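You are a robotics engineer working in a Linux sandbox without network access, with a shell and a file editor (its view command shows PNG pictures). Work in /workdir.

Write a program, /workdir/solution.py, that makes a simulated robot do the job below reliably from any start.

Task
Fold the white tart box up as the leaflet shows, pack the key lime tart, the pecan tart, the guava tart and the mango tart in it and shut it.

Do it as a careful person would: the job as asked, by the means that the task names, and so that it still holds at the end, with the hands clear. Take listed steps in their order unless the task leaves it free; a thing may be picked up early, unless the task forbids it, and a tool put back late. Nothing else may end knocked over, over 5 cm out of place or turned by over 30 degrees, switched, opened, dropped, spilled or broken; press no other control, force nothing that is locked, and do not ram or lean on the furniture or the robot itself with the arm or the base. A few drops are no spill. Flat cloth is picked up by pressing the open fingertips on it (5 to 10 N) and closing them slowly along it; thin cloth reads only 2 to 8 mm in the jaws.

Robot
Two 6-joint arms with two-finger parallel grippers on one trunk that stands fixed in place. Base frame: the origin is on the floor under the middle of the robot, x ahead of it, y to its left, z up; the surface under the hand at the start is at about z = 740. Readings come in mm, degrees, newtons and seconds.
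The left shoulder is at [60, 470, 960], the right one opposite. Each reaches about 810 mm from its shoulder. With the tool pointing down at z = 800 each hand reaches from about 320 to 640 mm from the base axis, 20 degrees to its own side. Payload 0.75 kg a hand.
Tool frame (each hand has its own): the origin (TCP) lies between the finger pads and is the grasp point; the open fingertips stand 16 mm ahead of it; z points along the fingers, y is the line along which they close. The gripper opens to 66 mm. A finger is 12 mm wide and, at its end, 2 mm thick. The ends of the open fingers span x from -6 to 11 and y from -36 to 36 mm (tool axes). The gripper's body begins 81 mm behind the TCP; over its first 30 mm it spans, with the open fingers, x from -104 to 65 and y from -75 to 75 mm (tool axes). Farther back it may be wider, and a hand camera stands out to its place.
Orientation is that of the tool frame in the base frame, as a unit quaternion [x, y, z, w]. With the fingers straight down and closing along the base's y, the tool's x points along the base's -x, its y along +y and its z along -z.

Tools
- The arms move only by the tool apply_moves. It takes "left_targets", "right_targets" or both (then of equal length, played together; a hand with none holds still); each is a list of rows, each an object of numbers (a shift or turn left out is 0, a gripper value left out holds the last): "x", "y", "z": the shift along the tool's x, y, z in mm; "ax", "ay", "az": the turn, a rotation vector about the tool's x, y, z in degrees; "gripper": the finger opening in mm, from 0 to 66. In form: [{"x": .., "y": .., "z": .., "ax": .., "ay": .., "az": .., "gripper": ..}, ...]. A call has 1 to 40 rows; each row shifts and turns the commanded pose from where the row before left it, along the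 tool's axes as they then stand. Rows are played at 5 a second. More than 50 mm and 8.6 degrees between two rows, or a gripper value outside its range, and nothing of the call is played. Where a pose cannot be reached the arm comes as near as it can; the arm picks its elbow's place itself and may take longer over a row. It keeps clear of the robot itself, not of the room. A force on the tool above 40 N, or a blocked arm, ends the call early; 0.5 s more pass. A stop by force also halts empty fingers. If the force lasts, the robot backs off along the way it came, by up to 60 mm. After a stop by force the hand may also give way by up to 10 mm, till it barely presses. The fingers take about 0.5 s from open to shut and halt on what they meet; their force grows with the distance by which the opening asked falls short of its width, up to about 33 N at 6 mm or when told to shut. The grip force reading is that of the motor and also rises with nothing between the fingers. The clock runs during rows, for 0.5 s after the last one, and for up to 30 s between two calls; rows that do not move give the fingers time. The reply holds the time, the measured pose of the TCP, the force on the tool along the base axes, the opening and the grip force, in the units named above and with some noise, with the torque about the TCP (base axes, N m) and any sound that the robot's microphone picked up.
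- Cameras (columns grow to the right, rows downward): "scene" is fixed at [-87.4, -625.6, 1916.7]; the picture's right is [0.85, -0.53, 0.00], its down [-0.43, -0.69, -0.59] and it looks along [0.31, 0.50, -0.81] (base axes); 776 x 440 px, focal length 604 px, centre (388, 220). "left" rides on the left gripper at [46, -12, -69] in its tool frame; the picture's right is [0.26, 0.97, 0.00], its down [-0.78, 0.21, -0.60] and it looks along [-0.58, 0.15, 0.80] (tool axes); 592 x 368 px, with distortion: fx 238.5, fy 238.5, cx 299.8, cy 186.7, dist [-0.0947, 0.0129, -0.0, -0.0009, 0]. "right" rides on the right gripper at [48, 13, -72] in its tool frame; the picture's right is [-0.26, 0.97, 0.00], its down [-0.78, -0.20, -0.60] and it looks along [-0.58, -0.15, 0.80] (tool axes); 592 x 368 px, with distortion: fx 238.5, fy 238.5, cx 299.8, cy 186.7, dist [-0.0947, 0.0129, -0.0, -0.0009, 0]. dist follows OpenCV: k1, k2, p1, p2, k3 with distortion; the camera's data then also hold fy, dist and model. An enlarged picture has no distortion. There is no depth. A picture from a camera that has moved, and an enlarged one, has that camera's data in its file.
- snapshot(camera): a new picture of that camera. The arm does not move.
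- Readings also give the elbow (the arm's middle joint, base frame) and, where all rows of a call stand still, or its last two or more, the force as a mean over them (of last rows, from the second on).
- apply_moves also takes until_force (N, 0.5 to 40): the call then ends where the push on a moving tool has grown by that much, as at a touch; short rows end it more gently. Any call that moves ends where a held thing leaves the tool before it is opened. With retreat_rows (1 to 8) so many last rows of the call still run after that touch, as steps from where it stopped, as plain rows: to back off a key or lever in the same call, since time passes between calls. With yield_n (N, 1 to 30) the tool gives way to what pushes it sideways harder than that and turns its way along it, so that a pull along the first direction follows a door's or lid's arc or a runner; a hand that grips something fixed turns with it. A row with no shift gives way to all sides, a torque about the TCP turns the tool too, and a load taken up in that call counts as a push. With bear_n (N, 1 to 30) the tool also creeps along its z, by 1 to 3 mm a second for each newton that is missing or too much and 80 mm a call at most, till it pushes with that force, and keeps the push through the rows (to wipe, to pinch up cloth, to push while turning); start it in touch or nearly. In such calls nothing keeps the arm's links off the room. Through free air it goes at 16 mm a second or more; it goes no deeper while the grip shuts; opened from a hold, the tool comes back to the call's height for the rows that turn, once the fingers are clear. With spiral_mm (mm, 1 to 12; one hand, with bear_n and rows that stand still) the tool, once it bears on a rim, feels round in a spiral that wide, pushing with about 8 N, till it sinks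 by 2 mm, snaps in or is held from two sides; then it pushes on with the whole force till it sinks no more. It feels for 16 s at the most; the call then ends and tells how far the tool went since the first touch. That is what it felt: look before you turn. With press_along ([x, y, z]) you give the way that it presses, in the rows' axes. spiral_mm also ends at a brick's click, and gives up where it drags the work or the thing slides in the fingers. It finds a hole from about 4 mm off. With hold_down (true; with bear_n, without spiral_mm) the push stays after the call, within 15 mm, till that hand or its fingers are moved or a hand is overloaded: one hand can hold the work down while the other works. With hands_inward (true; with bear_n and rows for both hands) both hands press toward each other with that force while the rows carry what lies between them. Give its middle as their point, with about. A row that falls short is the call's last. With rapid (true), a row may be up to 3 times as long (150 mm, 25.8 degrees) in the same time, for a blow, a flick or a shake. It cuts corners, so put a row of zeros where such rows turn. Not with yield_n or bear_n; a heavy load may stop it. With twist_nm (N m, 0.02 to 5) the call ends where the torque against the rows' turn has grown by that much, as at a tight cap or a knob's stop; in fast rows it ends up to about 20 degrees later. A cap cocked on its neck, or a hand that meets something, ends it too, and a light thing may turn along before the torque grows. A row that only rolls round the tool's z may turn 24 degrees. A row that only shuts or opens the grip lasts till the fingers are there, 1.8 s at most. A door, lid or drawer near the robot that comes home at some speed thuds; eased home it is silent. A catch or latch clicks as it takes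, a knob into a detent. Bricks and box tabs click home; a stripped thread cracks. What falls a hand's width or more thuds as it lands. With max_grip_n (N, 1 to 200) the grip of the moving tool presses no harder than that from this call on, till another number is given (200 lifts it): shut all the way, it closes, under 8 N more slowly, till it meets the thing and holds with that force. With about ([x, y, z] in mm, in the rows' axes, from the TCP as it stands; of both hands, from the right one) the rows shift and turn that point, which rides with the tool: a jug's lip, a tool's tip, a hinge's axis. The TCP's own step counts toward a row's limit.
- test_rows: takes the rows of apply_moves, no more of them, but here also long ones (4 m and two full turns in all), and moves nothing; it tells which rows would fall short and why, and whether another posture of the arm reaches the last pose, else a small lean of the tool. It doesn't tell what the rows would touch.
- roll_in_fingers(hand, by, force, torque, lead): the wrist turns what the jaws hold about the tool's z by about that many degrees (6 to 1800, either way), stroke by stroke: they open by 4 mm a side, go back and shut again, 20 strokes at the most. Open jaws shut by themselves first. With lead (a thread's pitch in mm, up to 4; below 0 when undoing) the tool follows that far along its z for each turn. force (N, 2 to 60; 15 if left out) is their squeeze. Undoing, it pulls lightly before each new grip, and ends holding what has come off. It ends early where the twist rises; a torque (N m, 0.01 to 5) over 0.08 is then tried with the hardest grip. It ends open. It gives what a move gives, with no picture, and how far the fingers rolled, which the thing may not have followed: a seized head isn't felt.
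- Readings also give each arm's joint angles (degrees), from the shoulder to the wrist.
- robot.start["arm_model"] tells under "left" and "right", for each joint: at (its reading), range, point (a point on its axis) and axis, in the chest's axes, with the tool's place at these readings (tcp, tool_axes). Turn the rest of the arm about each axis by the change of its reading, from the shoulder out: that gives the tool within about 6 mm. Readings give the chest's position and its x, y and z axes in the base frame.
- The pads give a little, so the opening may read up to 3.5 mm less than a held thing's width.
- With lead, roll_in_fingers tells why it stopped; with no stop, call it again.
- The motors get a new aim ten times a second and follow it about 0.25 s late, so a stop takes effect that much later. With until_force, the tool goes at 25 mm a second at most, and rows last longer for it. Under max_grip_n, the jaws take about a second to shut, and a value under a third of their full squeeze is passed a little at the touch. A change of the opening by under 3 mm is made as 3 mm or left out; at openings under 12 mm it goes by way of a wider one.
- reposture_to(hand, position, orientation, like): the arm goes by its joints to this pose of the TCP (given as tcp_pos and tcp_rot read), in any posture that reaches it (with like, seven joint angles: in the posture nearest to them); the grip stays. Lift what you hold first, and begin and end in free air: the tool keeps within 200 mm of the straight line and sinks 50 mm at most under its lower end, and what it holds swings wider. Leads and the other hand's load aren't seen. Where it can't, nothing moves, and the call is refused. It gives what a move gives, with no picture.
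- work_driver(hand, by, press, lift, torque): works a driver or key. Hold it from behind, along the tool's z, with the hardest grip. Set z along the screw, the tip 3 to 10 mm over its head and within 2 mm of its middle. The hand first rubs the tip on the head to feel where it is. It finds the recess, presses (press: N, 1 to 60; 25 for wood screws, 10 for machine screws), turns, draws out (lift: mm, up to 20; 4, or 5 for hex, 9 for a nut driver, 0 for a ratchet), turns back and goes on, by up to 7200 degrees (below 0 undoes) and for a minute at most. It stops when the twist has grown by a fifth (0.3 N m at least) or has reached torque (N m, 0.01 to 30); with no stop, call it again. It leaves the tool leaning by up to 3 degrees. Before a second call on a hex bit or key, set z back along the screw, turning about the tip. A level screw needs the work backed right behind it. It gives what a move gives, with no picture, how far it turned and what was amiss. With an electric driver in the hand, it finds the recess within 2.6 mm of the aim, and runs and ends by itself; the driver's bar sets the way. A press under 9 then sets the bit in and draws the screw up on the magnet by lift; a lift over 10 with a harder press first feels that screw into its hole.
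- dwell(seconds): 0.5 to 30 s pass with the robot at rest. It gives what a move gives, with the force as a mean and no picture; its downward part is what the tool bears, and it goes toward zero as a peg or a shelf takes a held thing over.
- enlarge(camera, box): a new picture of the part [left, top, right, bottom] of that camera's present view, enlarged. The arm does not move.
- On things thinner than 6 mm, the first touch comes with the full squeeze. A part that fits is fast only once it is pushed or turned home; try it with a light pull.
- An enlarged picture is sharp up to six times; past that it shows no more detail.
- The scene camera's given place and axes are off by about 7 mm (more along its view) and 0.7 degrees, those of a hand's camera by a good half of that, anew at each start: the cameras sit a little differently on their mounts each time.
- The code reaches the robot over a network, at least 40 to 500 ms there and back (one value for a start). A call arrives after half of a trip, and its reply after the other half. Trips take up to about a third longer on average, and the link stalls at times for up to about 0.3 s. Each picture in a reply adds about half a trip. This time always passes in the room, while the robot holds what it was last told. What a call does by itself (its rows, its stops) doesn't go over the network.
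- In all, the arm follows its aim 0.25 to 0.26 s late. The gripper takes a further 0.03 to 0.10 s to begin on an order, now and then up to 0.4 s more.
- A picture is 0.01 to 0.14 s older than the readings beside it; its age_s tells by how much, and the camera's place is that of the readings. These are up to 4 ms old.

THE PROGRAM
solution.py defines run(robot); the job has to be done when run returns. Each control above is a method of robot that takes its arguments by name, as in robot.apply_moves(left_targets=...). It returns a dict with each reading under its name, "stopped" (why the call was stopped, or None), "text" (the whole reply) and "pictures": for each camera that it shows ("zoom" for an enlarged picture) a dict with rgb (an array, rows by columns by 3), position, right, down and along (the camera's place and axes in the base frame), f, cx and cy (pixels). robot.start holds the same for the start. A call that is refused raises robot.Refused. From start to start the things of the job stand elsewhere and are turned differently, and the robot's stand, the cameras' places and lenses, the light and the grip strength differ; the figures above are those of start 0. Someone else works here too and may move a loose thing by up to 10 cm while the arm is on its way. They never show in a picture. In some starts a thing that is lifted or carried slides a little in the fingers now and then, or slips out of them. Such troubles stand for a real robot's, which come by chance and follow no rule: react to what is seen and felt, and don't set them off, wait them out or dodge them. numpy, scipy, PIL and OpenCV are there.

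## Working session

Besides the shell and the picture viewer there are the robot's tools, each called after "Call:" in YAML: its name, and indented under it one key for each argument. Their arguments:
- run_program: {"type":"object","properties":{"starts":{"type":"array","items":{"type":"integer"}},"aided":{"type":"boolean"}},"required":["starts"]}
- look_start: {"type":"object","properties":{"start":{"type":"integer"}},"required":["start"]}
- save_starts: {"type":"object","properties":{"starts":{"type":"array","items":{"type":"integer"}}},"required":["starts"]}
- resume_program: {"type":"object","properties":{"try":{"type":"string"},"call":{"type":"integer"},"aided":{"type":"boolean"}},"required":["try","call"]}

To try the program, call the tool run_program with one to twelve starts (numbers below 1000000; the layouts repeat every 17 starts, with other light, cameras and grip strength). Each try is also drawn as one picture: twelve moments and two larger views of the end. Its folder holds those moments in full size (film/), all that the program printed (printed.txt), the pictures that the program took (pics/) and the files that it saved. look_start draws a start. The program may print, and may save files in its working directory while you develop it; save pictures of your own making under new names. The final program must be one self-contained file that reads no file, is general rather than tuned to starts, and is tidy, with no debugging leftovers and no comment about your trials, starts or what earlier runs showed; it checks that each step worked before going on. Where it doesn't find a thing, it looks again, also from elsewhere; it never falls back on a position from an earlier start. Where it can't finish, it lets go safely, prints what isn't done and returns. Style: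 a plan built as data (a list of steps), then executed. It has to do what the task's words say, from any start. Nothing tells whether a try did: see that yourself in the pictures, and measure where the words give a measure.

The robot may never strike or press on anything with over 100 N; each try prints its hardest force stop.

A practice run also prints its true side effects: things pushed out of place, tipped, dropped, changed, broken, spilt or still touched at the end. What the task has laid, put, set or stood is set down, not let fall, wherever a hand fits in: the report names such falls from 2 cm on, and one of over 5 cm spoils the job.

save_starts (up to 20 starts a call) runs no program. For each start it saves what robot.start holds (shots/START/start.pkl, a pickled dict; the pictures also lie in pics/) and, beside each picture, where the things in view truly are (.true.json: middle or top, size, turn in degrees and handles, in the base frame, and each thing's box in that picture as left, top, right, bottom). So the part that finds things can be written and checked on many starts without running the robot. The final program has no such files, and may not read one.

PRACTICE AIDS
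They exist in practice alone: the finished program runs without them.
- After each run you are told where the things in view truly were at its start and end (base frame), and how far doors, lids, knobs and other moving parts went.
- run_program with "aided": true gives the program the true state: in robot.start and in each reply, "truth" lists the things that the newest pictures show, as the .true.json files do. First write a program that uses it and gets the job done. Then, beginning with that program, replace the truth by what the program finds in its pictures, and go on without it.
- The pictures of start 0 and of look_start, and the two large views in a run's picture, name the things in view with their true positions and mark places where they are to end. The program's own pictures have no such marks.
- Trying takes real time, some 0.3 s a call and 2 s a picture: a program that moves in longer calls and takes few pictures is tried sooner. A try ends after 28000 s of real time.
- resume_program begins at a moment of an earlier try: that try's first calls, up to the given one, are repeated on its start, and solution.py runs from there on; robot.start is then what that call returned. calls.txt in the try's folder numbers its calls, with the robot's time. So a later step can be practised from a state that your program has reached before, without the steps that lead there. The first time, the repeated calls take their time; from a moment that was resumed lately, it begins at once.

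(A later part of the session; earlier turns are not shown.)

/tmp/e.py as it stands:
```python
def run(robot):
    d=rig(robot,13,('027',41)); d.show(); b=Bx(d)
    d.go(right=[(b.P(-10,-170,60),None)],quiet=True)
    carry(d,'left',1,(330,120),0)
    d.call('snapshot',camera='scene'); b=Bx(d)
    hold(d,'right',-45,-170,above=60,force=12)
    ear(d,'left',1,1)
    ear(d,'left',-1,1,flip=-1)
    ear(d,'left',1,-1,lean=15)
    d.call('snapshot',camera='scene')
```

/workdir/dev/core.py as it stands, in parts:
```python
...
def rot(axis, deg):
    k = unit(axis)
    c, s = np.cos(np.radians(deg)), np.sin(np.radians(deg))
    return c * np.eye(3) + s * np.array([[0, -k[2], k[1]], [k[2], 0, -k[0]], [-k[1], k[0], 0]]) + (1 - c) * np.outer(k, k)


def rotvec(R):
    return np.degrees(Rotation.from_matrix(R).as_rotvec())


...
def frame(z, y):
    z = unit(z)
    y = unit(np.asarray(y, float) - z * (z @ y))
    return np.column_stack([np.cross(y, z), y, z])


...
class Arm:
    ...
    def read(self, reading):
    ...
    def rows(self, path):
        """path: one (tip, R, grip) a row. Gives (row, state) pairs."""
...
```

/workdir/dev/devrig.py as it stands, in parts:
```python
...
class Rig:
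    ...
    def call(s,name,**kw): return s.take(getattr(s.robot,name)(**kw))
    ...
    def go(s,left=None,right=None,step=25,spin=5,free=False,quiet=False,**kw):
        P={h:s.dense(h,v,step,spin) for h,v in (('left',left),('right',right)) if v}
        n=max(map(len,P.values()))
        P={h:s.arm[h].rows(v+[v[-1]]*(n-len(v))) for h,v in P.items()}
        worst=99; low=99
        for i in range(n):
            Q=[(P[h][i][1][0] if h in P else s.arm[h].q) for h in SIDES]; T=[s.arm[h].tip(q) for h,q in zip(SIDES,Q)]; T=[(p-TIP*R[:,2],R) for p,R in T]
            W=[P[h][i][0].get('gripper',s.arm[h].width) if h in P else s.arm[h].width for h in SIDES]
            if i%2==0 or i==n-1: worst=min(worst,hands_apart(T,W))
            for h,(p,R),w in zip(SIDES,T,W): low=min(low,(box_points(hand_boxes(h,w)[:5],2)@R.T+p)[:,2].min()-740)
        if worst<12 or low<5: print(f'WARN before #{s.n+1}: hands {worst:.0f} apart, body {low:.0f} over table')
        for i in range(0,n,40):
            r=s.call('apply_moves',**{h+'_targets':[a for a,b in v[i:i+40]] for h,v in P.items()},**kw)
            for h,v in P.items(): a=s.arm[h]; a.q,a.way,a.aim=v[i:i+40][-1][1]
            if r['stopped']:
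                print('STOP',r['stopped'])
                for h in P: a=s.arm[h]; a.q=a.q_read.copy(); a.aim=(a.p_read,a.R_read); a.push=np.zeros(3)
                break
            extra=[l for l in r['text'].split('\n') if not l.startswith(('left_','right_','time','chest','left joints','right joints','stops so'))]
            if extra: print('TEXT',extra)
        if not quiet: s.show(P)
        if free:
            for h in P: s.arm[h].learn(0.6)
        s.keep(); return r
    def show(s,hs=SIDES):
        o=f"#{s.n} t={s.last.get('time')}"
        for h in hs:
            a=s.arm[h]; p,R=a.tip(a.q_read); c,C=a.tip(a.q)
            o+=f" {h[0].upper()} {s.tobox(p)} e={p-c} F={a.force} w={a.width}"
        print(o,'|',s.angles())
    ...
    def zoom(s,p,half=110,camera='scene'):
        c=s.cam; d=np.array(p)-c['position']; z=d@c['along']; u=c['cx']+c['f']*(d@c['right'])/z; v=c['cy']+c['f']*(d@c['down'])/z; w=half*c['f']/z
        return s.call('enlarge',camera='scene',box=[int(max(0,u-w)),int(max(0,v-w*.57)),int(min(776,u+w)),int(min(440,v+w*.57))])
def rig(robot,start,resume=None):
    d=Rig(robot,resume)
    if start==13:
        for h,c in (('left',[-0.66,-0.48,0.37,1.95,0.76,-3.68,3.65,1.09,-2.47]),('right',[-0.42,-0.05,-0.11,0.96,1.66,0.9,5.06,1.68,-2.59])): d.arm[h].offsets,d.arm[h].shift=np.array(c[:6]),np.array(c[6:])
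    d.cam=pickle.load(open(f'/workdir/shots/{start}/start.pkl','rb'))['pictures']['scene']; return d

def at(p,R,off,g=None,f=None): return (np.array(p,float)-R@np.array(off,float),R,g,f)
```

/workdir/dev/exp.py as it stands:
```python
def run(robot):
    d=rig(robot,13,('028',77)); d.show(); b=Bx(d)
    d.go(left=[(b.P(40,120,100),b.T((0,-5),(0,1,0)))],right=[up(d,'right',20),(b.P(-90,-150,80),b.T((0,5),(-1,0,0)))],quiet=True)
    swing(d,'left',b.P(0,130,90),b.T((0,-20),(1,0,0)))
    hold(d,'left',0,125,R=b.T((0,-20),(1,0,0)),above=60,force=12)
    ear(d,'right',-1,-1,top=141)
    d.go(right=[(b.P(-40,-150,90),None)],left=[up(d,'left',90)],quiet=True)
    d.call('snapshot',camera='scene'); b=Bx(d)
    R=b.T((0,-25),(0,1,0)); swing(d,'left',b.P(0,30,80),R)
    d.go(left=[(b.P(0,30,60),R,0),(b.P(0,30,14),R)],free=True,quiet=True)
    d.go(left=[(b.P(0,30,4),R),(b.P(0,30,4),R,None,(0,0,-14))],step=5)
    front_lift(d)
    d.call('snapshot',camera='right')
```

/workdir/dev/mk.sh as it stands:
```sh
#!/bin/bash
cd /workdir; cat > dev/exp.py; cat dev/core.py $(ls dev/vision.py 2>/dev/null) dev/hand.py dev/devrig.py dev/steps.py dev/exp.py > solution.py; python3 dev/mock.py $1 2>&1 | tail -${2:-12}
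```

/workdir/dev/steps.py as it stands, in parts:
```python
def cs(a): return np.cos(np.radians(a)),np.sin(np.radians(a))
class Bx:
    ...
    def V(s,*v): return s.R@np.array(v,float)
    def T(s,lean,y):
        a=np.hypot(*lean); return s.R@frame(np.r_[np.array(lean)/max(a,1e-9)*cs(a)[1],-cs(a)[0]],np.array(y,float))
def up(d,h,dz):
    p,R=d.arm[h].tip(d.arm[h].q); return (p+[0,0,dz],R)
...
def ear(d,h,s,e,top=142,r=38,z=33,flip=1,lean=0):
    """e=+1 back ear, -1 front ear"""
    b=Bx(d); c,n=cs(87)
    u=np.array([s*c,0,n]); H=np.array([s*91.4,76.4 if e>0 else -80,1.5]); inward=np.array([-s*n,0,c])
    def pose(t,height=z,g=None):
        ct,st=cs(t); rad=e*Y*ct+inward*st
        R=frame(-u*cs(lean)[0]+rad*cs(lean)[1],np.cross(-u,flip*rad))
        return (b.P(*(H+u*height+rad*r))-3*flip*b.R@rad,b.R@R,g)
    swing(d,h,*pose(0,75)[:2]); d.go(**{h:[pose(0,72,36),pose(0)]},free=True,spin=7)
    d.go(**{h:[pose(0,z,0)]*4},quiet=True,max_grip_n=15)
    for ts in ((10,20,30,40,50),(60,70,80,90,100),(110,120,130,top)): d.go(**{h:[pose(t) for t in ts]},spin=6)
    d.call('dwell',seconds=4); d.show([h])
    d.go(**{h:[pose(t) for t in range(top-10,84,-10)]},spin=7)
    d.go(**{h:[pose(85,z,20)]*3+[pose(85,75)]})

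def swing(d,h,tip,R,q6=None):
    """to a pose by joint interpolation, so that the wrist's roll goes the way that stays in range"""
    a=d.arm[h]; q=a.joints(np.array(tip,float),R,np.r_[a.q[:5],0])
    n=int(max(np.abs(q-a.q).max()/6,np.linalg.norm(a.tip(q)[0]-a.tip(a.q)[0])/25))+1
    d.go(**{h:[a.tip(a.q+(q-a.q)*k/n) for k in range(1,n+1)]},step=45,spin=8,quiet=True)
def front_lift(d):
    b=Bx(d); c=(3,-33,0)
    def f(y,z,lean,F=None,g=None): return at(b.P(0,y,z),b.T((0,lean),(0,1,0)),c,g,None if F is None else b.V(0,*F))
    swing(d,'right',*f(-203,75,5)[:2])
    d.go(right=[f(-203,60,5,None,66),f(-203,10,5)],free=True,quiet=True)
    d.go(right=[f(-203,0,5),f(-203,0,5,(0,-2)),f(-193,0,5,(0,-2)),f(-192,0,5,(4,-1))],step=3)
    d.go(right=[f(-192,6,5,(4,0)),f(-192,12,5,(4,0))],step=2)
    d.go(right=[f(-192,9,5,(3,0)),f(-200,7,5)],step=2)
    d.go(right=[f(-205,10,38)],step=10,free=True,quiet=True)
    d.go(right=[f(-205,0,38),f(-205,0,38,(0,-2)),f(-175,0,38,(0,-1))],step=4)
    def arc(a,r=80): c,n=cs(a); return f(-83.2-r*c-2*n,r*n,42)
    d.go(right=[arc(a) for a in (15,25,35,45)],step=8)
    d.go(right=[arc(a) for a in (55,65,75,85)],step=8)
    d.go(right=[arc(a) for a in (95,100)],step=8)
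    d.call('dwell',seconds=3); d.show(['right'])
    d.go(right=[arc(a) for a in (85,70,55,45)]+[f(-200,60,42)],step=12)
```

Call:
resume_program:
  try: "028_start13"
  call: 77
  aided: true

```text
start 13: the program ran to its end; ended at 279 s after 31 calls; force stops 1, the hardest at 40 N; side effects: none; picture: runs/029_start13/film.png
truly, at the start (base frame, mm): white tart box middle [410.0, 72.0, 741.0], turned -7.0 degrees; key lime tart middle [544.0, -239.0, 754.0], turned 113.0 degrees; white tart box inside top [410.0, 74.0, 743.0], turned -7.0 degrees; pecan tart middle [511.0, -164.0, 754.0], turned 138.0 degrees; guava tart middle [469.0, -272.0, 754.0], turned 163.0 degrees; mango tart middle [436.0, -196.0, 754.0], turned -172.0 degrees; small baking tin middle [490.0, -218.0, 744.0], turned 113.0 degrees; white tart box left side middle [292.0, 87.0, 741.0], turned to 0.0 degrees (shut 90.0, open 0.0); white tart box left front ear middle [279.0, -20.0, 741.0], turned to -0.0 degrees (shut 90.0, open 0.0); white tart box left back ear middle [306.0, 194.0, 741.0], turned to 0.0 degrees (shut 90.0, open 0.0); white tart box inner wall middle [389.0, -94.0, 741.0], turned to -0.0 degrees (shut 90.0, open 0.0); white tart box front wall middle [396.0, -35.0, 741.0], turned to -0.0 degrees (shut 90.0, open 0.0); white tart box wall top middle [392.0, -65.0, 741.0], turned to -0.0 degrees (shut 90.0, open 0.0); white tart box back wall middle [423.0, 180.0, 741.0], turned to -0.0 degrees (shut 90.0, open 0.0); white tart box left lid wing middle [330.0, 299.0, 741.0], turned to 0.0 degrees (shut 90.0, open 0.0); white tart box right front ear middle [513.0, -49.0, 741.0], turned to -0.0 degrees (shut 90.0, open 0.0)
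truly, at the end (base frame, mm): white tart box middle [331.0, 123.0, 742.0], turned 2.0 degrees; key lime tart middle [544.0, -239.0, 754.0], turned 113.0 degrees; white tart box inside top [331.0, 125.0, 743.0], turned 2.0 degrees; pecan tart middle [511.0, -164.0, 754.0], turned 138.0 degrees; guava tart middle [469.0, -272.0, 754.0], turned 163.0 degrees; mango tart middle [436.0, -196.0, 754.0], turned -172.0 degrees; white tart box back wall middle [327.0, 231.0, 742.0], turned to 0.0 degrees (shut 90.0, open 0.0); white tart box left back ear middle [258.0, 202.0, 774.0], turned to 82.0 degrees (shut 90.0, open 0.0); white tart box right back ear middle [396.0, 208.0, 774.0], turned to 82.4 degrees (shut 90.0, open 0.0); white tart box left side middle [234.0, 119.0, 767.0], turned to 76.4 degrees (shut 90.0, open 0.0); white tart box inner wall middle [338.0, -44.0, 743.0], turned to 0.6 degrees (shut 90.0, open 0.0); white tart box right side middle [428.0, 127.0, 768.0], turned to 77.9 degrees (shut 90.0, open 0.0); white tart box wall top middle [337.0, -15.0, 742.0], turned to 0.9 degrees (shut 90.0, open 0.0); white tart box front wall middle [336.0, 15.0, 742.0], turned to 0.6 degrees (shut 90.0, open 0.0); white tart box left front ear middle [265.0, 37.0, 774.0], turned to 81.0 degrees (shut 90.0, open 0.0); white tart box right front ear middle [404.0, 43.0, 773.0], turned to 80.0 degrees (shut 90.0, open 0.0)
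truly, parts that move: white tart box left side turns from 90 (shut) to 0 (open) degrees: 0 at the start, 0 to 86.8 on the way, 76.4 at the end; white tart box left front ear turns from 90 (shut) to 0 (open) degrees: -0 at the start, -0 to 140.2 on the way, 81 at the end; white tart box left back ear turns from 90 (shut) to 0 (open) degrees: 0 at the start, 0 to 141.8 on the way, 82 at the end; white tart box inner wall turns from 90 (shut) to 0 (open) degrees: -0 at the start, -0 to 1.7 on the way, 0.6 at the end; white tart box front wall turns from 90 (shut) to 0 (open) degrees: -0 at the start, -3.1 to 0.6 on the way, 0.6 at the end; white tart box wall top turns from 90 (shut) to 0 (open) degrees: -0 at the start, -0.2 to 0.9 on the way, 0.9 at the end; white tart box back wall turns from 90 (shut) to 0 (open) degrees: -0 at the start, -0.6 to 0.2 on the way, 0 at the end; white tart box left lid wing turns from 90 (shut) to 0 (open) degrees: 0 at the start, 0 to 0 on the way, 0 at the end
82.6
#86 t=218.0 R [-56.9 -71.8  43.8] e=[2.3 1.6 7.5] F=[ -3.  -11.6   1.1] w=2.1 | box 328,117,0 1 t0 ls=85.9 lfe=99.2 lbe=82.1 rfe=80.2 rbe=82.6
#87 t=220.6 R [-70.8 -49.5  43.8] e=[0.7 2.6 8.2] F=[-3.2 -9.  -0.9] w=2.4 | box 328,117,1 1 t0 ls=84.1 lfe=139.4 lbe=82.1 rbe=82.6
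#88 t=225.4 R [-71.1 -49.3  43.7] e=[0.3 2.9 8.1] F=[-2.4 -7.7 -0.5] w=2.2 | box 328,117,1 1 t0 ls=84.1 lfe=140.2 lbe=82.1 rbe=82.6
#89 t=228.5 R [-57.  -77.5  44.4] e=[1.8 1.3 8.1] F=[ 6.3 13.6 -2.8] w=2.2 | box 328,117,1 1 t0 ls=85.1 lfe=90.4 lbe=82.1 rfe=80.1 rbe=82.6
#90 t=230.6 R [-60.6 -81.9  85.4] e=[0.5 0.5 7.2] F=[ 0.1 -0.7 -4.3] w=20.2 | box 328,117,1 1 t0 ls=76.5 lfe=81.2 lbe=82.1 rbe=82.6
#95 t=241.6 L [-2.9 33.3  2.4] e=[-1.8  0.1 -1.6] F=[-4.2  3.4 18.8] w=0.0 | box 328,116,0 1 t0 ls=76.4 lfe=81.1 lbe=82.1 rfe=80.1 rbe=82.6 rs=77.9
#98 t=252.9 R [   0.7 -159.     2.5] e=[-2.5  0.1 -0.4] F=[ -5.4 -14.2   2.4] w=65.9 | box 329,115,0 1 t0 ls=76.4 lfe=81.1 lbe=82.1 rfe=80.1 rbe=82.6 rs=77.9
#99 t=255.0 R [  -0.4 -151.7   21.2] e=[-3.7  7.3  6.3] F=[ 1.4  0.6 -4.1] w=65.9 | box 329,115,0 1 t0 ls=76.4 lfe=81.1 lbe=82.1 fw=0.3 rfe=80.1 rbe=82.6 rs=77.9
#100 t=257.3 R [   2.2 -165.8   12.7] e=[-1.   1.3  2.8] F=[ 5.4  9.5 -3.4] w=65.9 | box 329,115,0 1 t0 ls=76.4 lfe=81.1 lbe=82.1 fw=0.3 rfe=80.1 rbe=82.6 rs=77.9
STOP stopped in row 12 (right hand): the force on the tool passed its limit at 40 N (the readings are from after the stop); the commanded pose is now the measured one
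#102 t=263.2 R [   4.1 -165.2   19.6] e=[0. 0. 0.] F=[-2.5 -4.2  4.2] w=65.9 | box 330,117,0 2 t0 ls=76.4 lfe=81.0 lbe=82.0 fw=0.3 rfe=80.0 rbe=82.5 rs=77.9
#103 t=266.5 R [  -0.6 -123.3   84.1] e=[1.4 1.1 5.5] F=[-0.4 -0.1 -5. ] w=65.9 | box 331,123,1 2 t0 ls=76.4 lfe=81.0 lbe=82.0 iw=0.6 fw=0.6 wt=0.9 rfe=80.0 rbe=82.4 rs=77.9
#104 t=269.0 R [ -0.3 -74.4 107.2] e=[0.9 0.9 5.4] F=[-4.4 -7.4  1.5] w=65.9 | box 331,123,1 2 t0 ls=76.4 lfe=81.0 lbe=82.0 iw=0.6 fw=0.6 wt=0.9 rfe=80.0 rbe=82.4 rs=77.9
#105 t=270.6 R [ -0.5 -53.7 106.2] e=[0.5 0.7 5.4] F=[-4.  -8.1  1. ] w=65.9 | box 331,123,1 2 t0 ls=76.4 lfe=81.0 lbe=82.0 iw=0.6 fw=0.6 wt=0.9 rfe=80.0 rbe=82.4 rs=77.9
#106 t=274.5 R [ -0.6 -52.5 106.8] e=[0.3 1.9 6. ] F=[-4.4 -6.6  1.3] w=65.9 | box 331,123,1 2 t0 ls=76.4 lfe=81.0 lbe=82.0 iw=0.6 fw=0.6 wt=0.9 rfe=80.0 rbe=82.4 rs=77.9
#107 t=278.1 R [  -1.6 -180.1   89.1] e=[1.1 3.1 7. ] F=[ 4.1  6.  -4.2] w=65.9 | box 331,123,1 2 t0 ls=76.4 lfe=81.0 lbe=82.0 iw=0.6 fw=0.6 wt=0.9 rfe=80.0 rbe=82.4 rs=77.9
```

```bash
cd /workdir; cut -c1-110 runs/028_start13/printed.txt | head -8; cut -c1-150 runs/029_start13/printed.txt | head -22
```

```text
#41 t=101.7 L [-93.2  56.4  87.1] e=[ 1.   1.4 -0.7] F=[ 2.9 -3.6 -4.6] w=65.8 R [ 10.9 -17.8  68.4] e=[0.  0.
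#45 t=111.5 L [96.7 50.7 32.4] e=[ 2.6  0.3 -0.7] F=[ 9.9 -6.7 -3.6] w=1.8 | box 332,117,1 0 t0 rfe=-0.3 rbe=-
#46 t=113.9 L [104.3  50.9  90.6] e=[ 0.2  0.7 -1.9] F=[-1.1  1.5 -3.1] w=39.8 | box 331,117,1 0 t0 rfe=-0.3 r
#49 t=119.1 R [ -45.7 -161.9    6.3] e=[-0.7  0.8 -1.9] F=[-1. -2. 15.] w=65.9 | box 332,118,1 0 t0 ls=75.7 rf
#51 t=122.3 L [ 94.3 112.   35.9] e=[1.2 0.6 1.4] F=[ 2.6 -1.6  2.3] w=35.8 | box 332,118,1 0 t0 rfe=-0.3 rbe=
#53 t=127.0 L [67.2 99.  34.3] e=[ 0.8  0.1 -1.5] F=[ 4.7 -1.7 -3.3] w=2.1 | box 332,118,1 0 t0 rfe=-0.3 rbe=4
#54 t=130.0 L [59.3 70.8 34.7] e=[-0.4  1.6 -1.5] F=[-3.6  4.1  2.1] w=2.1 | box 331,118,1 1 t0 rfe=-0.3 rbe=9
#55 t=132.6 L [72.  49.1 34.4] e=[-0.7  1.4 -1.2] F=[-5.7  7.   1. ] w=2.1 | box 331,118,1 1 t0 ls=75.7 rfe=-0
#77 t=195.5 L [ 61.8 -86.1  75. ] e=[-0.5 -1.1 -3.3] F=[-2.2  1.6 -5. ] w=20.2 R [ -45.6 -162.3    6.1] e=[-0.6  1.4 -2. ] F=[-1.5 -3.  16.8] w=65.9 |
#81 t=207.5 L [ -2.2 116.7   4.5] e=[-1.4 -0.3 -1.5] F=[-2.4  1.5 21.1] w=65.9 | box 328,117,1 1 t0 lbe=82.1 rbe=82.6
TEXT ["right hand out of reach, approached as far as the arm can: row 3 (row 3: the arm would meet the robot's body; short by 19.0 mm and 0.0 degrees)
#83 t=210.4 R [ -94.7 -114.9   51.2] e=[-0.7 -0.8 16.7] F=[ 0.  -1.4  2.4] w=36.0 | box 328,117,1 1 t0 ls=76.2 lbe=82.1 rbe=82.6
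#85 t=215.1 R [ -65.2 -102.2   43.2] e=[ 1.8 -0.3  7.3] F=[ -3.7 -11.6   0.2] w=2.1 | box 328,117,0 1 t0 ls=86.2 lfe=49.1 lbe=82.1 rfe=80.2 rbe=82.6
#86 t=218.0 R [-56.9 -71.8  43.8] e=[2.3 1.6 7.5] F=[ -3.  -11.6   1.1] w=2.1 | box 328,117,0 1 t0 ls=85.9 lfe=99.2 lbe=82.1 rfe=80.2 rbe=82.6
#87 t=220.6 R [-70.8 -49.5  43.8] e=[0.7 2.6 8.2] F=[-3.2 -9.  -0.9] w=2.4 | box 328,117,1 1 t0 ls=84.1 lfe=139.4 lbe=82.1 rbe=82.6
#88 t=225.4 R [-71.1 -49.3  43.7] e=[0.3 2.9 8.1] F=[-2.4 -7.7 -0.5] w=2.2 | box 328,117,1 1 t0 ls=84.1 lfe=140.2 lbe=82.1 rbe=82.6
#89 t=228.5 R [-57.  -77.5  44.4] e=[1.8 1.3 8.1] F=[ 6.3 13.6 -2.8] w=2.2 | box 328,117,1 1 t0 ls=85.1 lfe=90.4 lbe=82.1 rfe=80.1 rbe=82.6
#90 t=230.6 R [-60.6 -81.9  85.4] e=[0.5 0.5 7.2] F=[ 0.1 -0.7 -4.3] w=20.2 | box 328,117,1 1 t0 ls=76.5 lfe=81.2 lbe=82.1 rbe=82.6
#95 t=241.6 L [-2.9 33.3  2.4] e=[-1.8  0.1 -1.6] F=[-4.2  3.4 18.8] w=0.0 | box 328,116,0 1 t0 ls=76.4 lfe=81.1 lbe=82.1 rfe=80.1 rbe=82.6 rs=77.9
#98 t=252.9 R [   0.7 -159.     2.5] e=[-2.5  0.1 -0.4] F=[ -5.4 -14.2   2.4] w=65.9 | box 329,115,0 1 t0 ls=76.4 lfe=81.1 lbe=82.1 rfe=80.1 rbe=82.6 
#99 t=255.0 R [  -0.4 -151.7   21.2] e=[-3.7  7.3  6.3] F=[ 1.4  0.6 -4.1] w=65.9 | box 329,115,0 1 t0 ls=76.4 lfe=81.1 lbe=82.1 fw=0.3 rfe=80.1 rbe=8
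#100 t=257.3 R [   2.2 -165.8   12.7] e=[-1.   1.3  2.8] F=[ 5.4  9.5 -3.4] w=65.9 | box 329,115,0 1 t0 ls=76.4 lfe=81.1 lbe=82.1 fw=0.3 rfe=80.1 rbe=
STOP stopped in row 12 (right hand): the force on the tool passed its limit at 40 N (the readings are from after the stop); the commanded pose is now 
#102 t=263.2 R [   4.1 -165.2   19.6] e=[0. 0. 0.] F=[-2.5 -4.2  4.2] w=65.9 | box 330,117,0 2 t0 ls=76.4 lfe=81.0 lbe=82.0 fw=0.3 rfe=80.0 rbe=82.5 r
#103 t=266.5 R [  -0.6 -123.3   84.1] e=[1.4 1.1 5.5] F=[-0.4 -0.1 -5. ] w=65.9 | box 331,123,1 2 t0 ls=76.4 lfe=81.0 lbe=82.0 iw=0.6 fw=0.6 wt=0.9 rf
#104 t=269.0 R [ -0.3 -74.4 107.2] e=[0.9 0.9 5.4] F=[-4.4 -7.4  1.5] w=65.9 | box 331,123,1 2 t0 ls=76.4 lfe=81.0 lbe=82.0 iw=0.6 fw=0.6 wt=0.9 rfe=8
#105 t=270.6 R [ -0.5 -53.7 106.2] e=[0.5 0.7 5.4] F=[-4.  -8.1  1. ] w=65.9 | box 331,123,1 2 t0 ls=76.4 lfe=81.0 lbe=82.0 iw=0.6 fw=0.6 wt=0.9 rfe=8
#106 t=274.5 R [ -0.6 -52.5 106.8] e=[0.3 1.9 6. ] F=[-4.4 -6.6  1.3] w=65.9 | box 331,123,1 2 t0 ls=76.4 lfe=81.0 lbe=82.0 iw=0.6 fw=0.6 wt=0.9 rfe=8
#107 t=278.1 R [  -1.6 -180.1   89.1] e=[1.1 3.1 7. ] F=[ 4.1  6.  -4.2] w=65.9 | box 331,123,1 2 t0 ls=76.4 lfe=81.0 lbe=82.0 iw=0.6 fw=0.6 wt=0.9 rf
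```

```bash
cd /workdir; dev/mk.sh <<'E'
import re
def run(robot):
    d=rig(robot,13,('028',77))
    d.go(left=[(np.array([330,330,900.]),frame(-Z,X))],right=[up(d,'right',20),(np.array([330,-300,900.]),frame(-Z,-X))],quiet=True)
    for h,ys in (('right',(-200,-100,-50,0,50)),('left',(0,100,200,300))):
      a=d.arm[h]
      for name,yv in (('barx',-X if h=='right' else X),('cam',Y),('d405',-Y)):
        if name=='d405' and h=='left': continue
        out=[]
        for y in ys:
          for z in (745,775,805):
            R=frame(-Z,yv); P=[(np.array([300,y,z+16.]),R)]+[(np.array([x,y,z+16.]),R) for x in range(295,140,-5)]
            p,Q=a.aim; rows=[]
            for p1,R1 in P:
                rows.append(dict(zip(('x','y','z','ax','ay','az'),map(float,np.r_[Q.T@(p1-p),rotvec(Q.T@R1)])))); p,Q=p1,R1
            try: r=robot.test_rows(**{h+'_targets':rows})
            except robot.Refused as e: print(e); continue
            m=re.search(r'rows? (\d+)',r['text']); out.append(f"{y}/{z}:{305-5*int(m.group(1)) if m else None}")
        print(h,name,' '.join(out))
    print(r['text'][:600])
E
```

```text
mock ok 5 s
```

Call:
resume_program:
  try: "028_start13"
  call: 77
  aided: false

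```text
start 13: the program ran to its end; ended at 228 s after 70 calls; force stops 0; side effects: none; picture: runs/030_start13/film.png
truly, at the start (base frame, mm): white tart box middle [410.0, 72.0, 741.0], turned -7.0 degrees; key lime tart middle [544.0, -239.0, 754.0], turned 113.0 degrees; white tart box inside top [410.0, 74.0, 743.0], turned -7.0 degrees; pecan tart middle [511.0, -164.0, 754.0], turned 138.0 degrees; guava tart middle [469.0, -272.0, 754.0], turned 163.0 degrees; mango tart middle [436.0, -196.0, 754.0], turned -172.0 degrees; small baking tin middle [490.0, -218.0, 744.0], turned 113.0 degrees; white tart box left side middle [292.0, 87.0, 741.0], turned to 0.0 degrees (shut 90.0, open 0.0); white tart box left front ear middle [279.0, -20.0, 741.0], turned to -0.0 degrees (shut 90.0, open 0.0); white tart box left back ear middle [306.0, 194.0, 741.0], turned to 0.0 degrees (shut 90.0, open 0.0); white tart box inner wall middle [389.0, -94.0, 741.0], turned to -0.0 degrees (shut 90.0, open 0.0); white tart box front wall middle [396.0, -35.0, 741.0], turned to -0.0 degrees (shut 90.0, open 0.0); white tart box wall top middle [392.0, -65.0, 741.0], turned to -0.0 degrees (shut 90.0, open 0.0); white tart box back wall middle [423.0, 180.0, 741.0], turned to -0.0 degrees (shut 90.0, open 0.0); white tart box left lid wing middle [330.0, 299.0, 741.0], turned to 0.0 degrees (shut 90.0, open 0.0); white tart box right front ear middle [513.0, -49.0, 741.0], turned to -0.0 degrees (shut 90.0, open 0.0)
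truly, at the end (base frame, mm): white tart box middle [328.0, 118.0, 742.0], turned 1.0 degrees; key lime tart middle [544.0, -239.0, 754.0], turned 113.0 degrees; white tart box inside top [328.0, 119.0, 743.0], turned 1.0 degrees; pecan tart middle [511.0, -164.0, 754.0], turned 138.0 degrees; guava tart middle [469.0, -272.0, 754.0], turned 163.0 degrees; mango tart middle [436.0, -196.0, 754.0], turned -172.0 degrees; white tart box lid middle [323.0, 329.0, 741.0], turned to 0.1 degrees (shut 90.0, open 0.0); white tart box lid flap middle [320.0, 427.0, 742.0], turned to 0.0 degrees (shut 90.0, open 0.0); white tart box right lid wing middle [430.0, 335.0, 742.0], turned to 0.0 degrees (shut 90.0, open 0.0); white tart box right back ear middle [394.0, 201.0, 774.0], turned to 82.6 degrees (shut 90.0, open 0.0); white tart box back wall middle [325.0, 226.0, 742.0], turned to 0.0 degrees (shut 90.0, open 0.0); white tart box left back ear middle [256.0, 198.0, 774.0], turned to 82.1 degrees (shut 90.0, open 0.0); white tart box left lid wing middle [215.0, 330.0, 742.0], turned to 0.0 degrees (shut 90.0, open 0.0); small baking tin middle [490.0, -218.0, 744.0], turned 113.0 degrees; white tart box right side middle [425.0, 120.0, 768.0], turned to 77.9 degrees (shut 90.0, open 0.0); white tart box left side middle [230.0, 115.0, 768.0], turned to 76.2 degrees (shut 90.0, open 0.0)
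truly, parts that move: white tart box left side turns from 90 (shut) to 0 (open) degrees: 0 at the start, 0 to 76.2 on the way, 76.2 at the end; white tart box left front ear turns from 90 (shut) to 0 (open) degrees: -0 at the start, -0 to -0 on the way, 0 at the end; white tart box left back ear turns from 90 (shut) to 0 (open) degrees: 0 at the start, 0 to 82.1 on the way, 82.1 at the end; white tart box inner wall turns from 90 (shut) to 0 (open) degrees: -0 at the start, -0 to 0.3 on the way, 0.1 at the end; white tart box front wall turns from 90 (shut) to 0 (open) degrees: -0 at the start, -0.4 to -0 on the way, -0.4 at the end; white tart box wall top turns from 90 (shut) to 0 (open) degrees: -0 at the start, -0 to 0.1 on the way, 0.1 at the end; white tart box back wall turns from 90 (shut) to 0 (open) degrees: -0 at the start, -0 to -0 on the way, 0 at the end; white tart box left lid wing turns from 90 (shut) to 0 (open) degrees: 0 at the start, 0 to 0 on the way, 0 at the end
right barx -200/745:245 -200/775:230 -200/805:220 -100/745:245 -100/775:230 -100/805:220 -50/745:245 -50/775:230 -50/805:220 0/745:240 0/775:230 0/805:220 50/745:230 50/775:230 50/805:220
right cam -200/745:230 -200/775:195 -200/805:185 -100/745:230 -100/775:195 -100/805:185 -50/745:230 -50/775:195 -50/805:185 0/745:230 0/775:195 0/805:185 50/745:225 50/775:195 50/805:185
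right d405 -200/745:200 -200/775:195 -200/805:185 -100/745:200 -100/775:195 -100/805:185 -50/745:200 -50/775:195 -50/805:185 0/745:200 0/775:195 0/805:185 50/745:200 50/775:195 50/805:185
left barx 0/745:245 0/775:205 0/805:195 100/745:245 100/775:205 100/805:195 200/745:245 200/775:210 200/805:195 300/745:245 300/775:210 300/805:195
left cam 0/745:230 0/775:195 0/805:185 100/745:230 100/775:195 100/805:185 200/745:230 200/775:195 200/805:185 300/745:230 300/775:195 300/805:185
left hand would fall short: row 24, 25, 26, 27, 28, 29, 30, 31, 32 (row 24: the arm would meet the robot's body; short by 6.0 mm and 0.0 degrees; no clear posture reaches the last pose from here)
```

```bash
cd /workdir; python3 - <<'E'
s=open('dev/devrig.py').read()
s=s.replace("if r['stopped']:\n                print('STOP',r['stopped'])","if r['stopped'] or 'out of reach' in r['text']:\n                print('STOP',r['stopped'],[l for l in r['text'].split('\\n') if 'reach' in l])")
open('dev/devrig.py','w').write(s)
s=open('dev/steps.py').read()
s=s.replace("b=Bx(d); c,n=cs(87)","b=Bx(d); c,n=cs(89)")
i=s.index('def front_lift')
s=s[:i]+'''def walk(d,h,b,n,t,sg,e,along):
    """get a fingertip under the flat edge at distance e along n"""
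    n,t=np.array(n,float),np.array(t,float); C=np.array([(-3,33*sg,0),(9,33*sg,0.)])
    def P(x,z,roll,yaw,scoop,F=None,g=None):
        R=rot(np.cross(t,n),yaw)@rot(np.cross(Z,n),scoop)@rot(np.cross(Z,t),roll)@frame(-Z,sg*n); c=C@R.T
        return (b.P(*(n*(x-(c@n).min())+t*(along-(c@t).mean())+Z*(z-c[:,2].min()))),b.R@R,g,None if F is None else b.V(*(n*F[0]+Z*F[1])))
    go=lambda w,**kw: d.go(**{h:w},**kw)
    swing(d,h,*P(e+10,75,-2,10,5)[:2])
    go([P(e+10,60,-2,10,5,None,66),P(e+10,10,-2,10,5)],free=True,quiet=True)
    go([P(e+8,0,-2,10,5),P(e+8,0,-2,10,5,(0,-3)),P(e,0,-2,10,5,(0,-3))]+[P(e,0,-2,10,5,(-f,-3)) for f in (2,4,6)],step=3)
    go([P(e,0,25,10,5,(-6,-3))],spin=3)
    go([P(e-.5,0,25,y,k,(-6,-3)) for y,k in ((2,8),(-3,12),(-6,16))],spin=3)
    return P
def front_lift(d):
    b=Bx(d); P=walk(d,'right',b,-Y,-X,-1,192.7,0)
    d.go(right=[P(191,0,25,-6,28,(-4,-2)),P(188,0,20,-6,40,(-2,-1))],spin=3)
    d.go(right=[P(178,1,10,0,42),P(168,8,0,0,42)],step=4)
    def arc(a,r=80): c,n=cs(a); return P(83.2+r*c+2*n,r*n,0,0,42)
    d.go(right=[arc(a) for a in (15,25,35,45)],step=8)
    d.go(right=[arc(a) for a in (55,65,75,85)],step=8)
    d.go(right=[arc(a) for a in (95,100)],step=8)
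    d.call('dwell',seconds=3); d.show(['right'])
    d.go(right=[arc(a) for a in (85,70,55,45)]+[P(200,60,0,0,42)],step=12)
'''
open('dev/steps.py','w').write(s)
E
dev/mk.sh <<'E'
def run(robot):
    d=rig(robot,13,('029',95)); a=d.arm['right']; b=Bx(d)
    d.go(right=[up(d,'right',-10)],free=True);d.go(right=[up(d,'right',10)],free=True)
    front_lift(d)
    d.call('snapshot',camera='right')
E
```

```text
    ~~~~~~~~~~^^^
  File "/workdir/solution.py", line 482, in front_lift
    d.go(right=[P(191,0,25,-6,28,(-4,-2)),P(188,0,20,-6,40,(-2,-1))],spin=3)
    ~~~~^^^^^^^^^^^^^^^^^^^^^^^^^^^^^^^^^^^^^^^^^^^^^^^^^^^^^^^^^^^^^^^^^^^^
  File "/workdir/solution.py", line 344, in go
    P={h:s.arm[h].rows(v+[v[-1]]*(n-len(v))) for h,v in P.items()}
         ~~~~~~~~~~~~~^^^^^^^^^^^^^^^^^^^^^^
  File "/workdir/solution.py", line 154, in rows
    new = self.joints(tip, Q, q)
  File "/workdir/solution.py", line 147, in joints
    raise Unreachable(f'{self.side} hand cannot reach {np.round(tip)} {q}')
<run_path>.Unreachable: right hand cannot reach [339. -47. 760.] [  61.8   31.9  115.1 -109.6    9.4  176.9]
```

```bash
cd /workdir; sed -i "s/P=walk(d,'right',b,-Y,-X,-1,192.7,0)/P=walk(d,'right',b,-Y,X,-1,192.7,0)/" dev/steps.py; cp dev/exp.py /tmp/e.py; dev/mk.sh < /tmp/e.py
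```

```text
mock ok 33 s
```

Call:
resume_program:
  try: "029_start13"
  call: 95
  aided: true

```text
start 13: the program ran to its end; ended at 281 s after 15 calls; force stops 0; side effects: tart box is still touched; picture: runs/031_start13/film.png
truly, at the start (base frame, mm): white tart box middle [410.0, 72.0, 741.0], turned -7.0 degrees; key lime tart middle [544.0, -239.0, 754.0], turned 113.0 degrees; white tart box inside top [410.0, 74.0, 743.0], turned -7.0 degrees; pecan tart middle [511.0, -164.0, 754.0], turned 138.0 degrees; guava tart middle [469.0, -272.0, 754.0], turned 163.0 degrees; mango tart middle [436.0, -196.0, 754.0], turned -172.0 degrees; small baking tin middle [490.0, -218.0, 744.0], turned 113.0 degrees; white tart box left side middle [292.0, 87.0, 741.0], turned to 0.0 degrees (shut 90.0, open 0.0); white tart box left front ear middle [279.0, -20.0, 741.0], turned to -0.0 degrees (shut 90.0, open 0.0); white tart box left back ear middle [306.0, 194.0, 741.0], turned to 0.0 degrees (shut 90.0, open 0.0); white tart box inner wall middle [389.0, -94.0, 741.0], turned to -0.0 degrees (shut 90.0, open 0.0); white tart box front wall middle [396.0, -35.0, 741.0], turned to -0.0 degrees (shut 90.0, open 0.0); white tart box wall top middle [392.0, -65.0, 741.0], turned to -0.0 degrees (shut 90.0, open 0.0); white tart box back wall middle [423.0, 180.0, 741.0], turned to -0.0 degrees (shut 90.0, open 0.0); white tart box left lid wing middle [330.0, 299.0, 741.0], turned to 0.0 degrees (shut 90.0, open 0.0); white tart box right front ear middle [513.0, -49.0, 741.0], turned to -0.0 degrees (shut 90.0, open 0.0)
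truly, at the end (base frame, mm): white tart box middle [329.0, 115.0, 741.0], turned 1.0 degrees; key lime tart middle [544.0, -239.0, 754.0], turned 113.0 degrees; white tart box inside top [329.0, 117.0, 743.0], turned 1.0 degrees; pecan tart middle [511.0, -164.0, 754.0], turned 138.0 degrees; guava tart middle [469.0, -272.0, 754.0], turned 163.0 degrees; mango tart middle [436.0, -196.0, 754.0], turned -172.0 degrees; white tart box inner wall middle [332.0, -19.0, 810.0], turned to 1.4 degrees (shut 90.0, open 0.0); white tart box back wall middle [327.0, 224.0, 741.0], turned to 0.0 degrees (shut 90.0, open 0.0); white tart box left back ear middle [257.0, 196.0, 775.0], turned to 82.1 degrees (shut 90.0, open 0.0); white tart box wall top middle [332.0, -2.0, 786.0], turned to 1.4 degrees (shut 90.0, open 0.0); white tart box right back ear middle [397.0, 199.0, 775.0], turned to 82.6 degrees (shut 90.0, open 0.0); white tart box left side middle [231.0, 113.0, 767.0], turned to 74.5 degrees (shut 90.0, open 0.0); white tart box right side middle [428.0, 118.0, 767.0], turned to 75.3 degrees (shut 90.0, open 0.0); white tart box front wall middle [332.0, 17.0, 762.0], turned to 51.4 degrees (shut 90.0, open 0.0); white tart box right front ear middle [401.0, 34.0, 774.0], turned to 80.2 degrees (shut 90.0, open 0.0); white tart box left front ear middle [261.0, 31.0, 775.0], turned to 81.2 degrees (shut 90.0, open 0.0)
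truly, parts that move: white tart box left side turns from 90 (shut) to 0 (open) degrees: 0 at the start, 0 to 86.2 on the way, 74.5 at the end; white tart box left front ear turns from 90 (shut) to 0 (open) degrees: -0 at the start, -0 to 140.2 on the way, 81.2 at the end; white tart box left back ear turns from 90 (shut) to 0 (open) degrees: 0 at the start, 0 to 82.1 on the way, 82.1 at the end; white tart box inner wall turns from 90 (shut) to 0 (open) degrees: -0 at the start, -0 to 5.8 on the way, 1.4 at the end; white tart box front wall turns from 90 (shut) to 0 (open) degrees: -0 at the start, -0.4 to 94.4 on the way, 51.4 at the end; white tart box wall top turns from 90 (shut) to 0 (open) degrees: -0 at the start, -0 to 7.2 on the way, 1.4 at the end; white tart box back wall turns from 90 (shut) to 0 (open) degrees: -0 at the start, -0 to -0 on the way, 0 at the end; white tart box left lid wing turns from 90 (shut) to 0 (open) degrees: 0 at the start, 0 to 0 on the way, 0 at the end
#96 t=242.7 R [ -38.7 -145.3   88.4] e=[1.9 0.6 8.4] F=[0.9 1.8 2.3] w=20.2 | box 328,116,0 1 t0 ls=76.4 lfe=81.1 lbe=82.1 rfe=80.1 rbe=82.6 rs=77.9
#97 t=243.9 R [ -39.5 -146.7   92.9] e=[ 1.  -0.7  2.9] F=[-0.6 -0.7 -3.6] w=20.2 | box 328,116,0 1 t0 ls=76.4 lfe=81.1 lbe=82.1 rfe=80.1 rbe=82.6 rs=77.9
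#100 t=255.6 R [   6.  -160.6    1.4] e=[-3.3  0.9 -1.8] F=[-1.1 -9.   9.4] w=65.9 | box 329,115,0 1 t0 ls=76.4 lfe=81.1 lbe=82.1 rfe=80.1 rbe=82.6 rs=77.9
#101 t=258.3 R [   5.1 -160.2    2.4] e=[-3.6  1.1 -1.7] F=[ -8.7 -14.9   6. ] w=65.9 | box 329,115,0 1 t0 ls=76.4 lfe=81.1 lbe=82.1 fw=2.4 wt=0.4 rfe=80.1 rbe=82.6 rs=77.9
#102 t=260.9 R [  -3.3 -159.4    8.8] e=[-2.9  1.8 -1.5] F=[ 6.   2.4 -1.8] w=65.9 | box 329,115,0 1 t0 ls=76.4 lfe=81.1 lbe=82.1 fw=2.4 wt=0.5 rfe=80.1 rbe=82.6 rs=77.9
#103 t=263.6 R [  -0.9 -162.7   21.5] e=[-0.9  1.1 -0.5] F=[ 6.4  3.5 -4.5] w=65.9 | box 329,115,0 1 t0 ls=76.4 lfe=81.1 lbe=82.1 iw=0.8 fw=3.1 wt=1.1 rfe=80.1 rbe=82.6 rs=77.9
#104 t=266.1 R [   2.5 -142.6   28.1] e=[-0.2  0.8 -2. ] F=[ 4.5  3.6 -6.9] w=65.9 | box 329,115,0 1 t0 ls=76.4 lfe=81.1 lbe=82.1 iw=4.4 fw=9.6 wt=5.1 rfe=80.1 rbe=82.6 rs=77.9
#105 t=268.7 R [   0.7 -118.1   74. ] e=[-1.8 -1.5 -4.6] F=[-1.  -2.1 -6.5] w=65.9 | box 329,115,0 1 t0 ls=76.4 lfe=81.1 lbe=82.1 iw=5.8 fw=37.5 wt=7.2 rfe=80.1 rbe=82.6 rs=77.9
#106 t=271.1 R [  2.2 -68.3 100.6] e=[-0.2 -0.7 -1.2] F=[-4.9 -9.   1.5] w=65.9 | box 329,115,0 1 t0 ls=75.0 lfe=86.3 lbe=82.1 iw=4.9 fw=79.6 wt=6.0 rfe=86.5 rbe=82.6 rs=75.9
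#107 t=272.7 R [  3.8 -47.9 100.4] e=[ 1.4 -1.1 -0.5] F=[-5.1 -9.8  2.5] w=65.9 | box 329,115,0 1 t0 ls=74.9 lfe=104.6 lbe=82.1 iw=4.7 fw=93.9 wt=6.8 rfe=105.6 rbe=82.6 rs=75.8
#108 t=276.6 R [  3.9 -46.7 100.8] e=[ 1.6  0.  -0. ] F=[-4.3 -9.7  2.1] w=65.9 | box 329,115,0 1 t0 ls=74.7 lfe=106.5 lbe=82.1 iw=4.9 fw=94.4 wt=7.0 rfe=107.5 rbe=82.6 rs=75.5
#109 t=280.1 R [   2.8 -172.8   83.5] e=[-0.5  2.4  1.4] F=[ 4.4  5.2 -4.3] w=65.9 | box 329,115,0 1 t0 ls=74.5 lfe=81.2 lbe=82.1 iw=1.4 fw=51.4 wt=1.4 rfe=80.2 rbe=82.6 rs=75.3
```

```bash
cd /workdir; cat >> dev/steps.py <<'E'
def roll(d):
    b=Bx(d)
    def U(y,z,lean,w): return at(b.P(0,y,z),b.T((0,lean),(0,1,0)),(3,w/2,0),w)
    def over(p,r=36):
        c,n=cs(p); y=-83.2+6.9*p/180+r*n-2*c; z=54.5+2*n+r*c+2*n; lean=np.interp(p,(0,45,90,120,150,180),(42,35,30,20,12,6))
        Ly=np.interp(p,(45,90),(-105,-86)); return U(y,z,lean,min(66,(y-Ly)/cs(lean)[0]))
    def arc(a,r=88): c,n=cs(a); return U(-83.2-r*c-2*n,r*n,42,66)
    d.go(right=[U(-175,75,42,66),U(-165,62,42,66)],free=True,quiet=True)
    d.go(right=[arc(a) for a in (50,60,70,80)]+[over(0)],step=8)
    for ps in ((15,30,45),(60,75,90),(100,110,120),(130,140)): d.go(right=[over(p) for p in ps],step=5,spin=3)
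    d.call('snapshot',camera='right')
    d.go(left=[up(d,'left',15),(b.P(0,60,110),None)])
    for ps in ((150,160),(170,180)): d.go(right=[over(p) for p in ps],step=5,spin=3)
    d.go(right=[(None,None,0)]*5,max_grip_n=200)
    d.go(right=[(None,None,30)]*3)
    d.go(right=[up(d,'right',70)])
E
dev/mk.sh <<'E'
def run(robot):
    d=rig(robot,13,('031',110))
    roll(d)
    d.call('snapshot',camera='right')
    d.zoom(Bx(d).P(0,0,20),150)
E
```

```text
mock ok 22 s
```

Call:
resume_program:
  try: "031_start13"
  call: 110
  aided: true

```text
start 13: the program ran to its end; ended at 307 s after 15 calls; force stops 0; side effects: tart box inner is still touched; picture: runs/032_start13/film.png
truly, at the start (base frame, mm): white tart box middle [410.0, 72.0, 741.0], turned -7.0 degrees; key lime tart middle [544.0, -239.0, 754.0], turned 113.0 degrees; white tart box inside top [410.0, 74.0, 743.0], turned -7.0 degrees; pecan tart middle [511.0, -164.0, 754.0], turned 138.0 degrees; guava tart middle [469.0, -272.0, 754.0], turned 163.0 degrees; mango tart middle [436.0, -196.0, 754.0], turned -172.0 degrees; small baking tin middle [490.0, -218.0, 744.0], turned 113.0 degrees; white tart box left side middle [292.0, 87.0, 741.0], turned to 0.0 degrees (shut 90.0, open 0.0); white tart box left front ear middle [279.0, -20.0, 741.0], turned to -0.0 degrees (shut 90.0, open 0.0); white tart box left back ear middle [306.0, 194.0, 741.0], turned to 0.0 degrees (shut 90.0, open 0.0); white tart box inner wall middle [389.0, -94.0, 741.0], turned to -0.0 degrees (shut 90.0, open 0.0); white tart box front wall middle [396.0, -35.0, 741.0], turned to -0.0 degrees (shut 90.0, open 0.0); white tart box wall top middle [392.0, -65.0, 741.0], turned to -0.0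 degrees (shut 90.0, open 0.0); white tart box back wall middle [423.0, 180.0, 741.0], turned to -0.0 degrees (shut 90.0, open 0.0); white tart box left lid wing middle [330.0, 299.0, 741.0], turned to 0.0 degrees (shut 90.0, open 0.0); white tart box right front ear middle [513.0, -49.0, 741.0], turned to -0.0 degrees (shut 90.0, open 0.0)
truly, at the end (base frame, mm): white tart box middle [329.0, 145.0, 741.0], turned 2.0 degrees; white tart box inside top [329.0, 147.0, 743.0], turned 2.0 degrees; pecan tart middle [511.0, -164.0, 754.0], turned 138.0 degrees; guava tart middle [469.0, -272.0, 754.0], turned 163.0 degrees; mango tart middle [436.0, -196.0, 754.0], turned -172.0 degrees; white tart box inner wall middle [332.0, 51.0, 822.0], turned to 8.8 degrees (shut 90.0, open 0.0); white tart box wall top middle [332.0, 43.0, 793.0], turned to 33.2 degrees (shut 90.0, open 0.0); white tart box front wall middle [332.0, 53.0, 766.0], turned to 66.0 degrees (shut 90.0, open 0.0); white tart box right front ear middle [403.0, 64.0, 775.0], turned to 81.1 degrees (shut 90.0, open 0.0); white tart box left front ear middle [260.0, 60.0, 775.0], turned to 81.2 degrees (shut 90.0, open 0.0); white tart box right back ear middle [398.0, 229.0, 775.0], turned to 82.3 degrees (shut 90.0, open 0.0); white tart box left back ear middle [255.0, 225.0, 775.0], turned to 81.8 degrees (shut 90.0, open 0.0); white tart box right side middle [428.0, 148.0, 767.0], turned to 73.5 degrees (shut 90.0, open 0.0); white tart box back wall middle [326.0, 253.0, 741.0], turned to 0.0 degrees (shut 90.0, open 0.0); white tart box left side middle [230.0, 142.0, 767.0], turned to 72.7 degrees (shut 90.0, open 0.0); white tart box lid middle [323.0, 356.0, 741.0], turned to -0.0 degrees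 (shut 90.0, open 0.0)
truly, parts that move: white tart box left side turns from 90 (shut) to 0 (open) degrees: 0 at the start, 0 to 76.4 on the way, 72.7 at the end; white tart box left front ear turns from 90 (shut) to 0 (open) degrees: -0 at the start, -0 to 137 on the way, 81.2 at the end; white tart box left back ear turns from 90 (shut) to 0 (open) degrees: 0 at the start, 0 to 82.1 on the way, 81.8 at the end; white tart box inner wall turns from 90 (shut) to 0 (open) degrees: -0 at the start, -0 to 20.7 on the way, 8.8 at the end; white tart box front wall turns from 90 (shut) to 0 (open) degrees: -0 at the start, -0 to 99.2 on the way, 66 at the end; white tart box wall top turns from 90 (shut) to 0 (open) degrees: -0 at the start, -0 to 58.8 on the way, 33.2 at the end; white tart box back wall turns from 90 (shut) to 0 (open) degrees: -0 at the start, -0 to -0 on the way, 0 at the end; white tart box left lid wing turns from 90 (shut) to 0 (open) degrees: 0 at the start, 0 to 0 on the way, 0 at the end
#112 t=286.3 R [  3.6 -94.4  79.4] e=[ 0.6  0.8 -2.1] F=[-4.3 -7.5  2.1] w=33.7 | box 329,115,0 1 t0 ls=73.5 lfe=89.3 lbe=82.1 iw=2.9 fw=89.1 wt=3.4 rfe=89.3 rbe=82.6 rs=74.2
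#113 t=288.4 R [  5.4 -79.   70. ] e=[2.3 2.3 3.8] F=[-5.1 -8.6  4.7] w=58.2 | box 329,115,0 1 t0 ls=72.9 lfe=111.3 lbe=82.0 iw=12.9 fw=95.8 wt=17.3 rfe=112.4 rbe=82.5 rs=73.4
#114 t=290.6 R [  5.8 -61.9  54.4] e=[2.7 3.  8.1] F=[ -7.  -12.4   9.6] w=50.4 | box 329,115,0 1 t0 ls=73.0 lfe=123.1 lbe=82.0 iw=14.7 fw=98.2 wt=46.9 rfe=125.3 rbe=82.5 rs=72.4
#115 t=292.7 R [  6.  -57.9  56.7] e=[ 2.9  8.3 24. ] F=[-10.5 -18.4  19.4] w=41.4 | box 329,115,0 1 t0 ls=74.3 lfe=127.2 lbe=82.0 iw=17.9 fw=98.6 wt=49.1 rfe=128.8 rbe=82.5 rs=73.3
#116 t=294.1 R [  6.1 -56.4  57.9] e=[ 2.9 13.2 32.7] F=[ -9.8 -17.9  22.8] w=37.2 | box 329,115,0 1 t0 ls=74.5 lfe=128.2 lbe=82.0 iw=20.5 fw=98.1 wt=49.1 rfe=129.7 rbe=82.5 rs=73.6
#118 t=297.1 L [  2.1  57.7 109.6] e=[ 2.6 -1.7 -0.4] F=[ 0.5 -1.4 -4.5] w=0.0 | box 330,116,0 1 t0 ls=74.3 lfe=129.4 lbe=82.0 iw=20.7 fw=98.1 wt=49.3 rfe=130.2 rbe=82.5 rs=73.8
#119 t=298.6 R [  6.5 -58.5  57.8] e=[ 3.9 17.5 37.8] F=[ -6.6 -11.4  23.5] w=25.9 | box 330,117,0 1 t0 ls=74.3 lfe=133.6 lbe=82.0 iw=18.7 fw=99.2 wt=51.3 rfe=134.8 rbe=82.5 rs=73.4
#120 t=300.0 R [  6.8 -59.5  58.6] e=[ 4.3 22.4 40.7] F=[-5.5 -4.  21.1] w=13.9 | box 330,117,0 1 t0 ls=73.8 lfe=134.5 lbe=82.0 iw=15.5 fw=98.7 wt=54.5 rfe=134.7 rbe=82.5 rs=73.7
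#121 t=302.1 R [  7.1 -60.1  57.9] e=[ 4.6 21.9 40. ] F=[-2.7 -1.6 22.6] w=0.0 | box 330,117,0 1 t0 ls=74.6 lfe=135.5 lbe=82.0 iw=12.4 fw=98.5 wt=58.1 rfe=135.5 rbe=82.5 rs=74.7
#122 t=303.9 R [  6.9 -73.1  55.3] e=[ 7.2 18.5 37.4] F=[-0.9 -1.4 25.2] w=30.1 | box 332,127,0 2 t0 ls=75.1 lfe=137.0 lbe=81.9 iw=11.6 fw=99.1 wt=58.8 rfe=136.9 rbe=82.4 rs=75.3
#123 t=305.4 R [   4.1 -109.5   85.6] e=[ 2.1 -0.  -2.3] F=[ 0.4 -1.6 -3.9] w=30.0 | box 329,144,1 2 t0 ls=72.7 lfe=81.5 lbe=81.8 iw=8.8 fw=66.8 wt=33.2 rfe=81.4 rbe=82.3 rs=73.5
```

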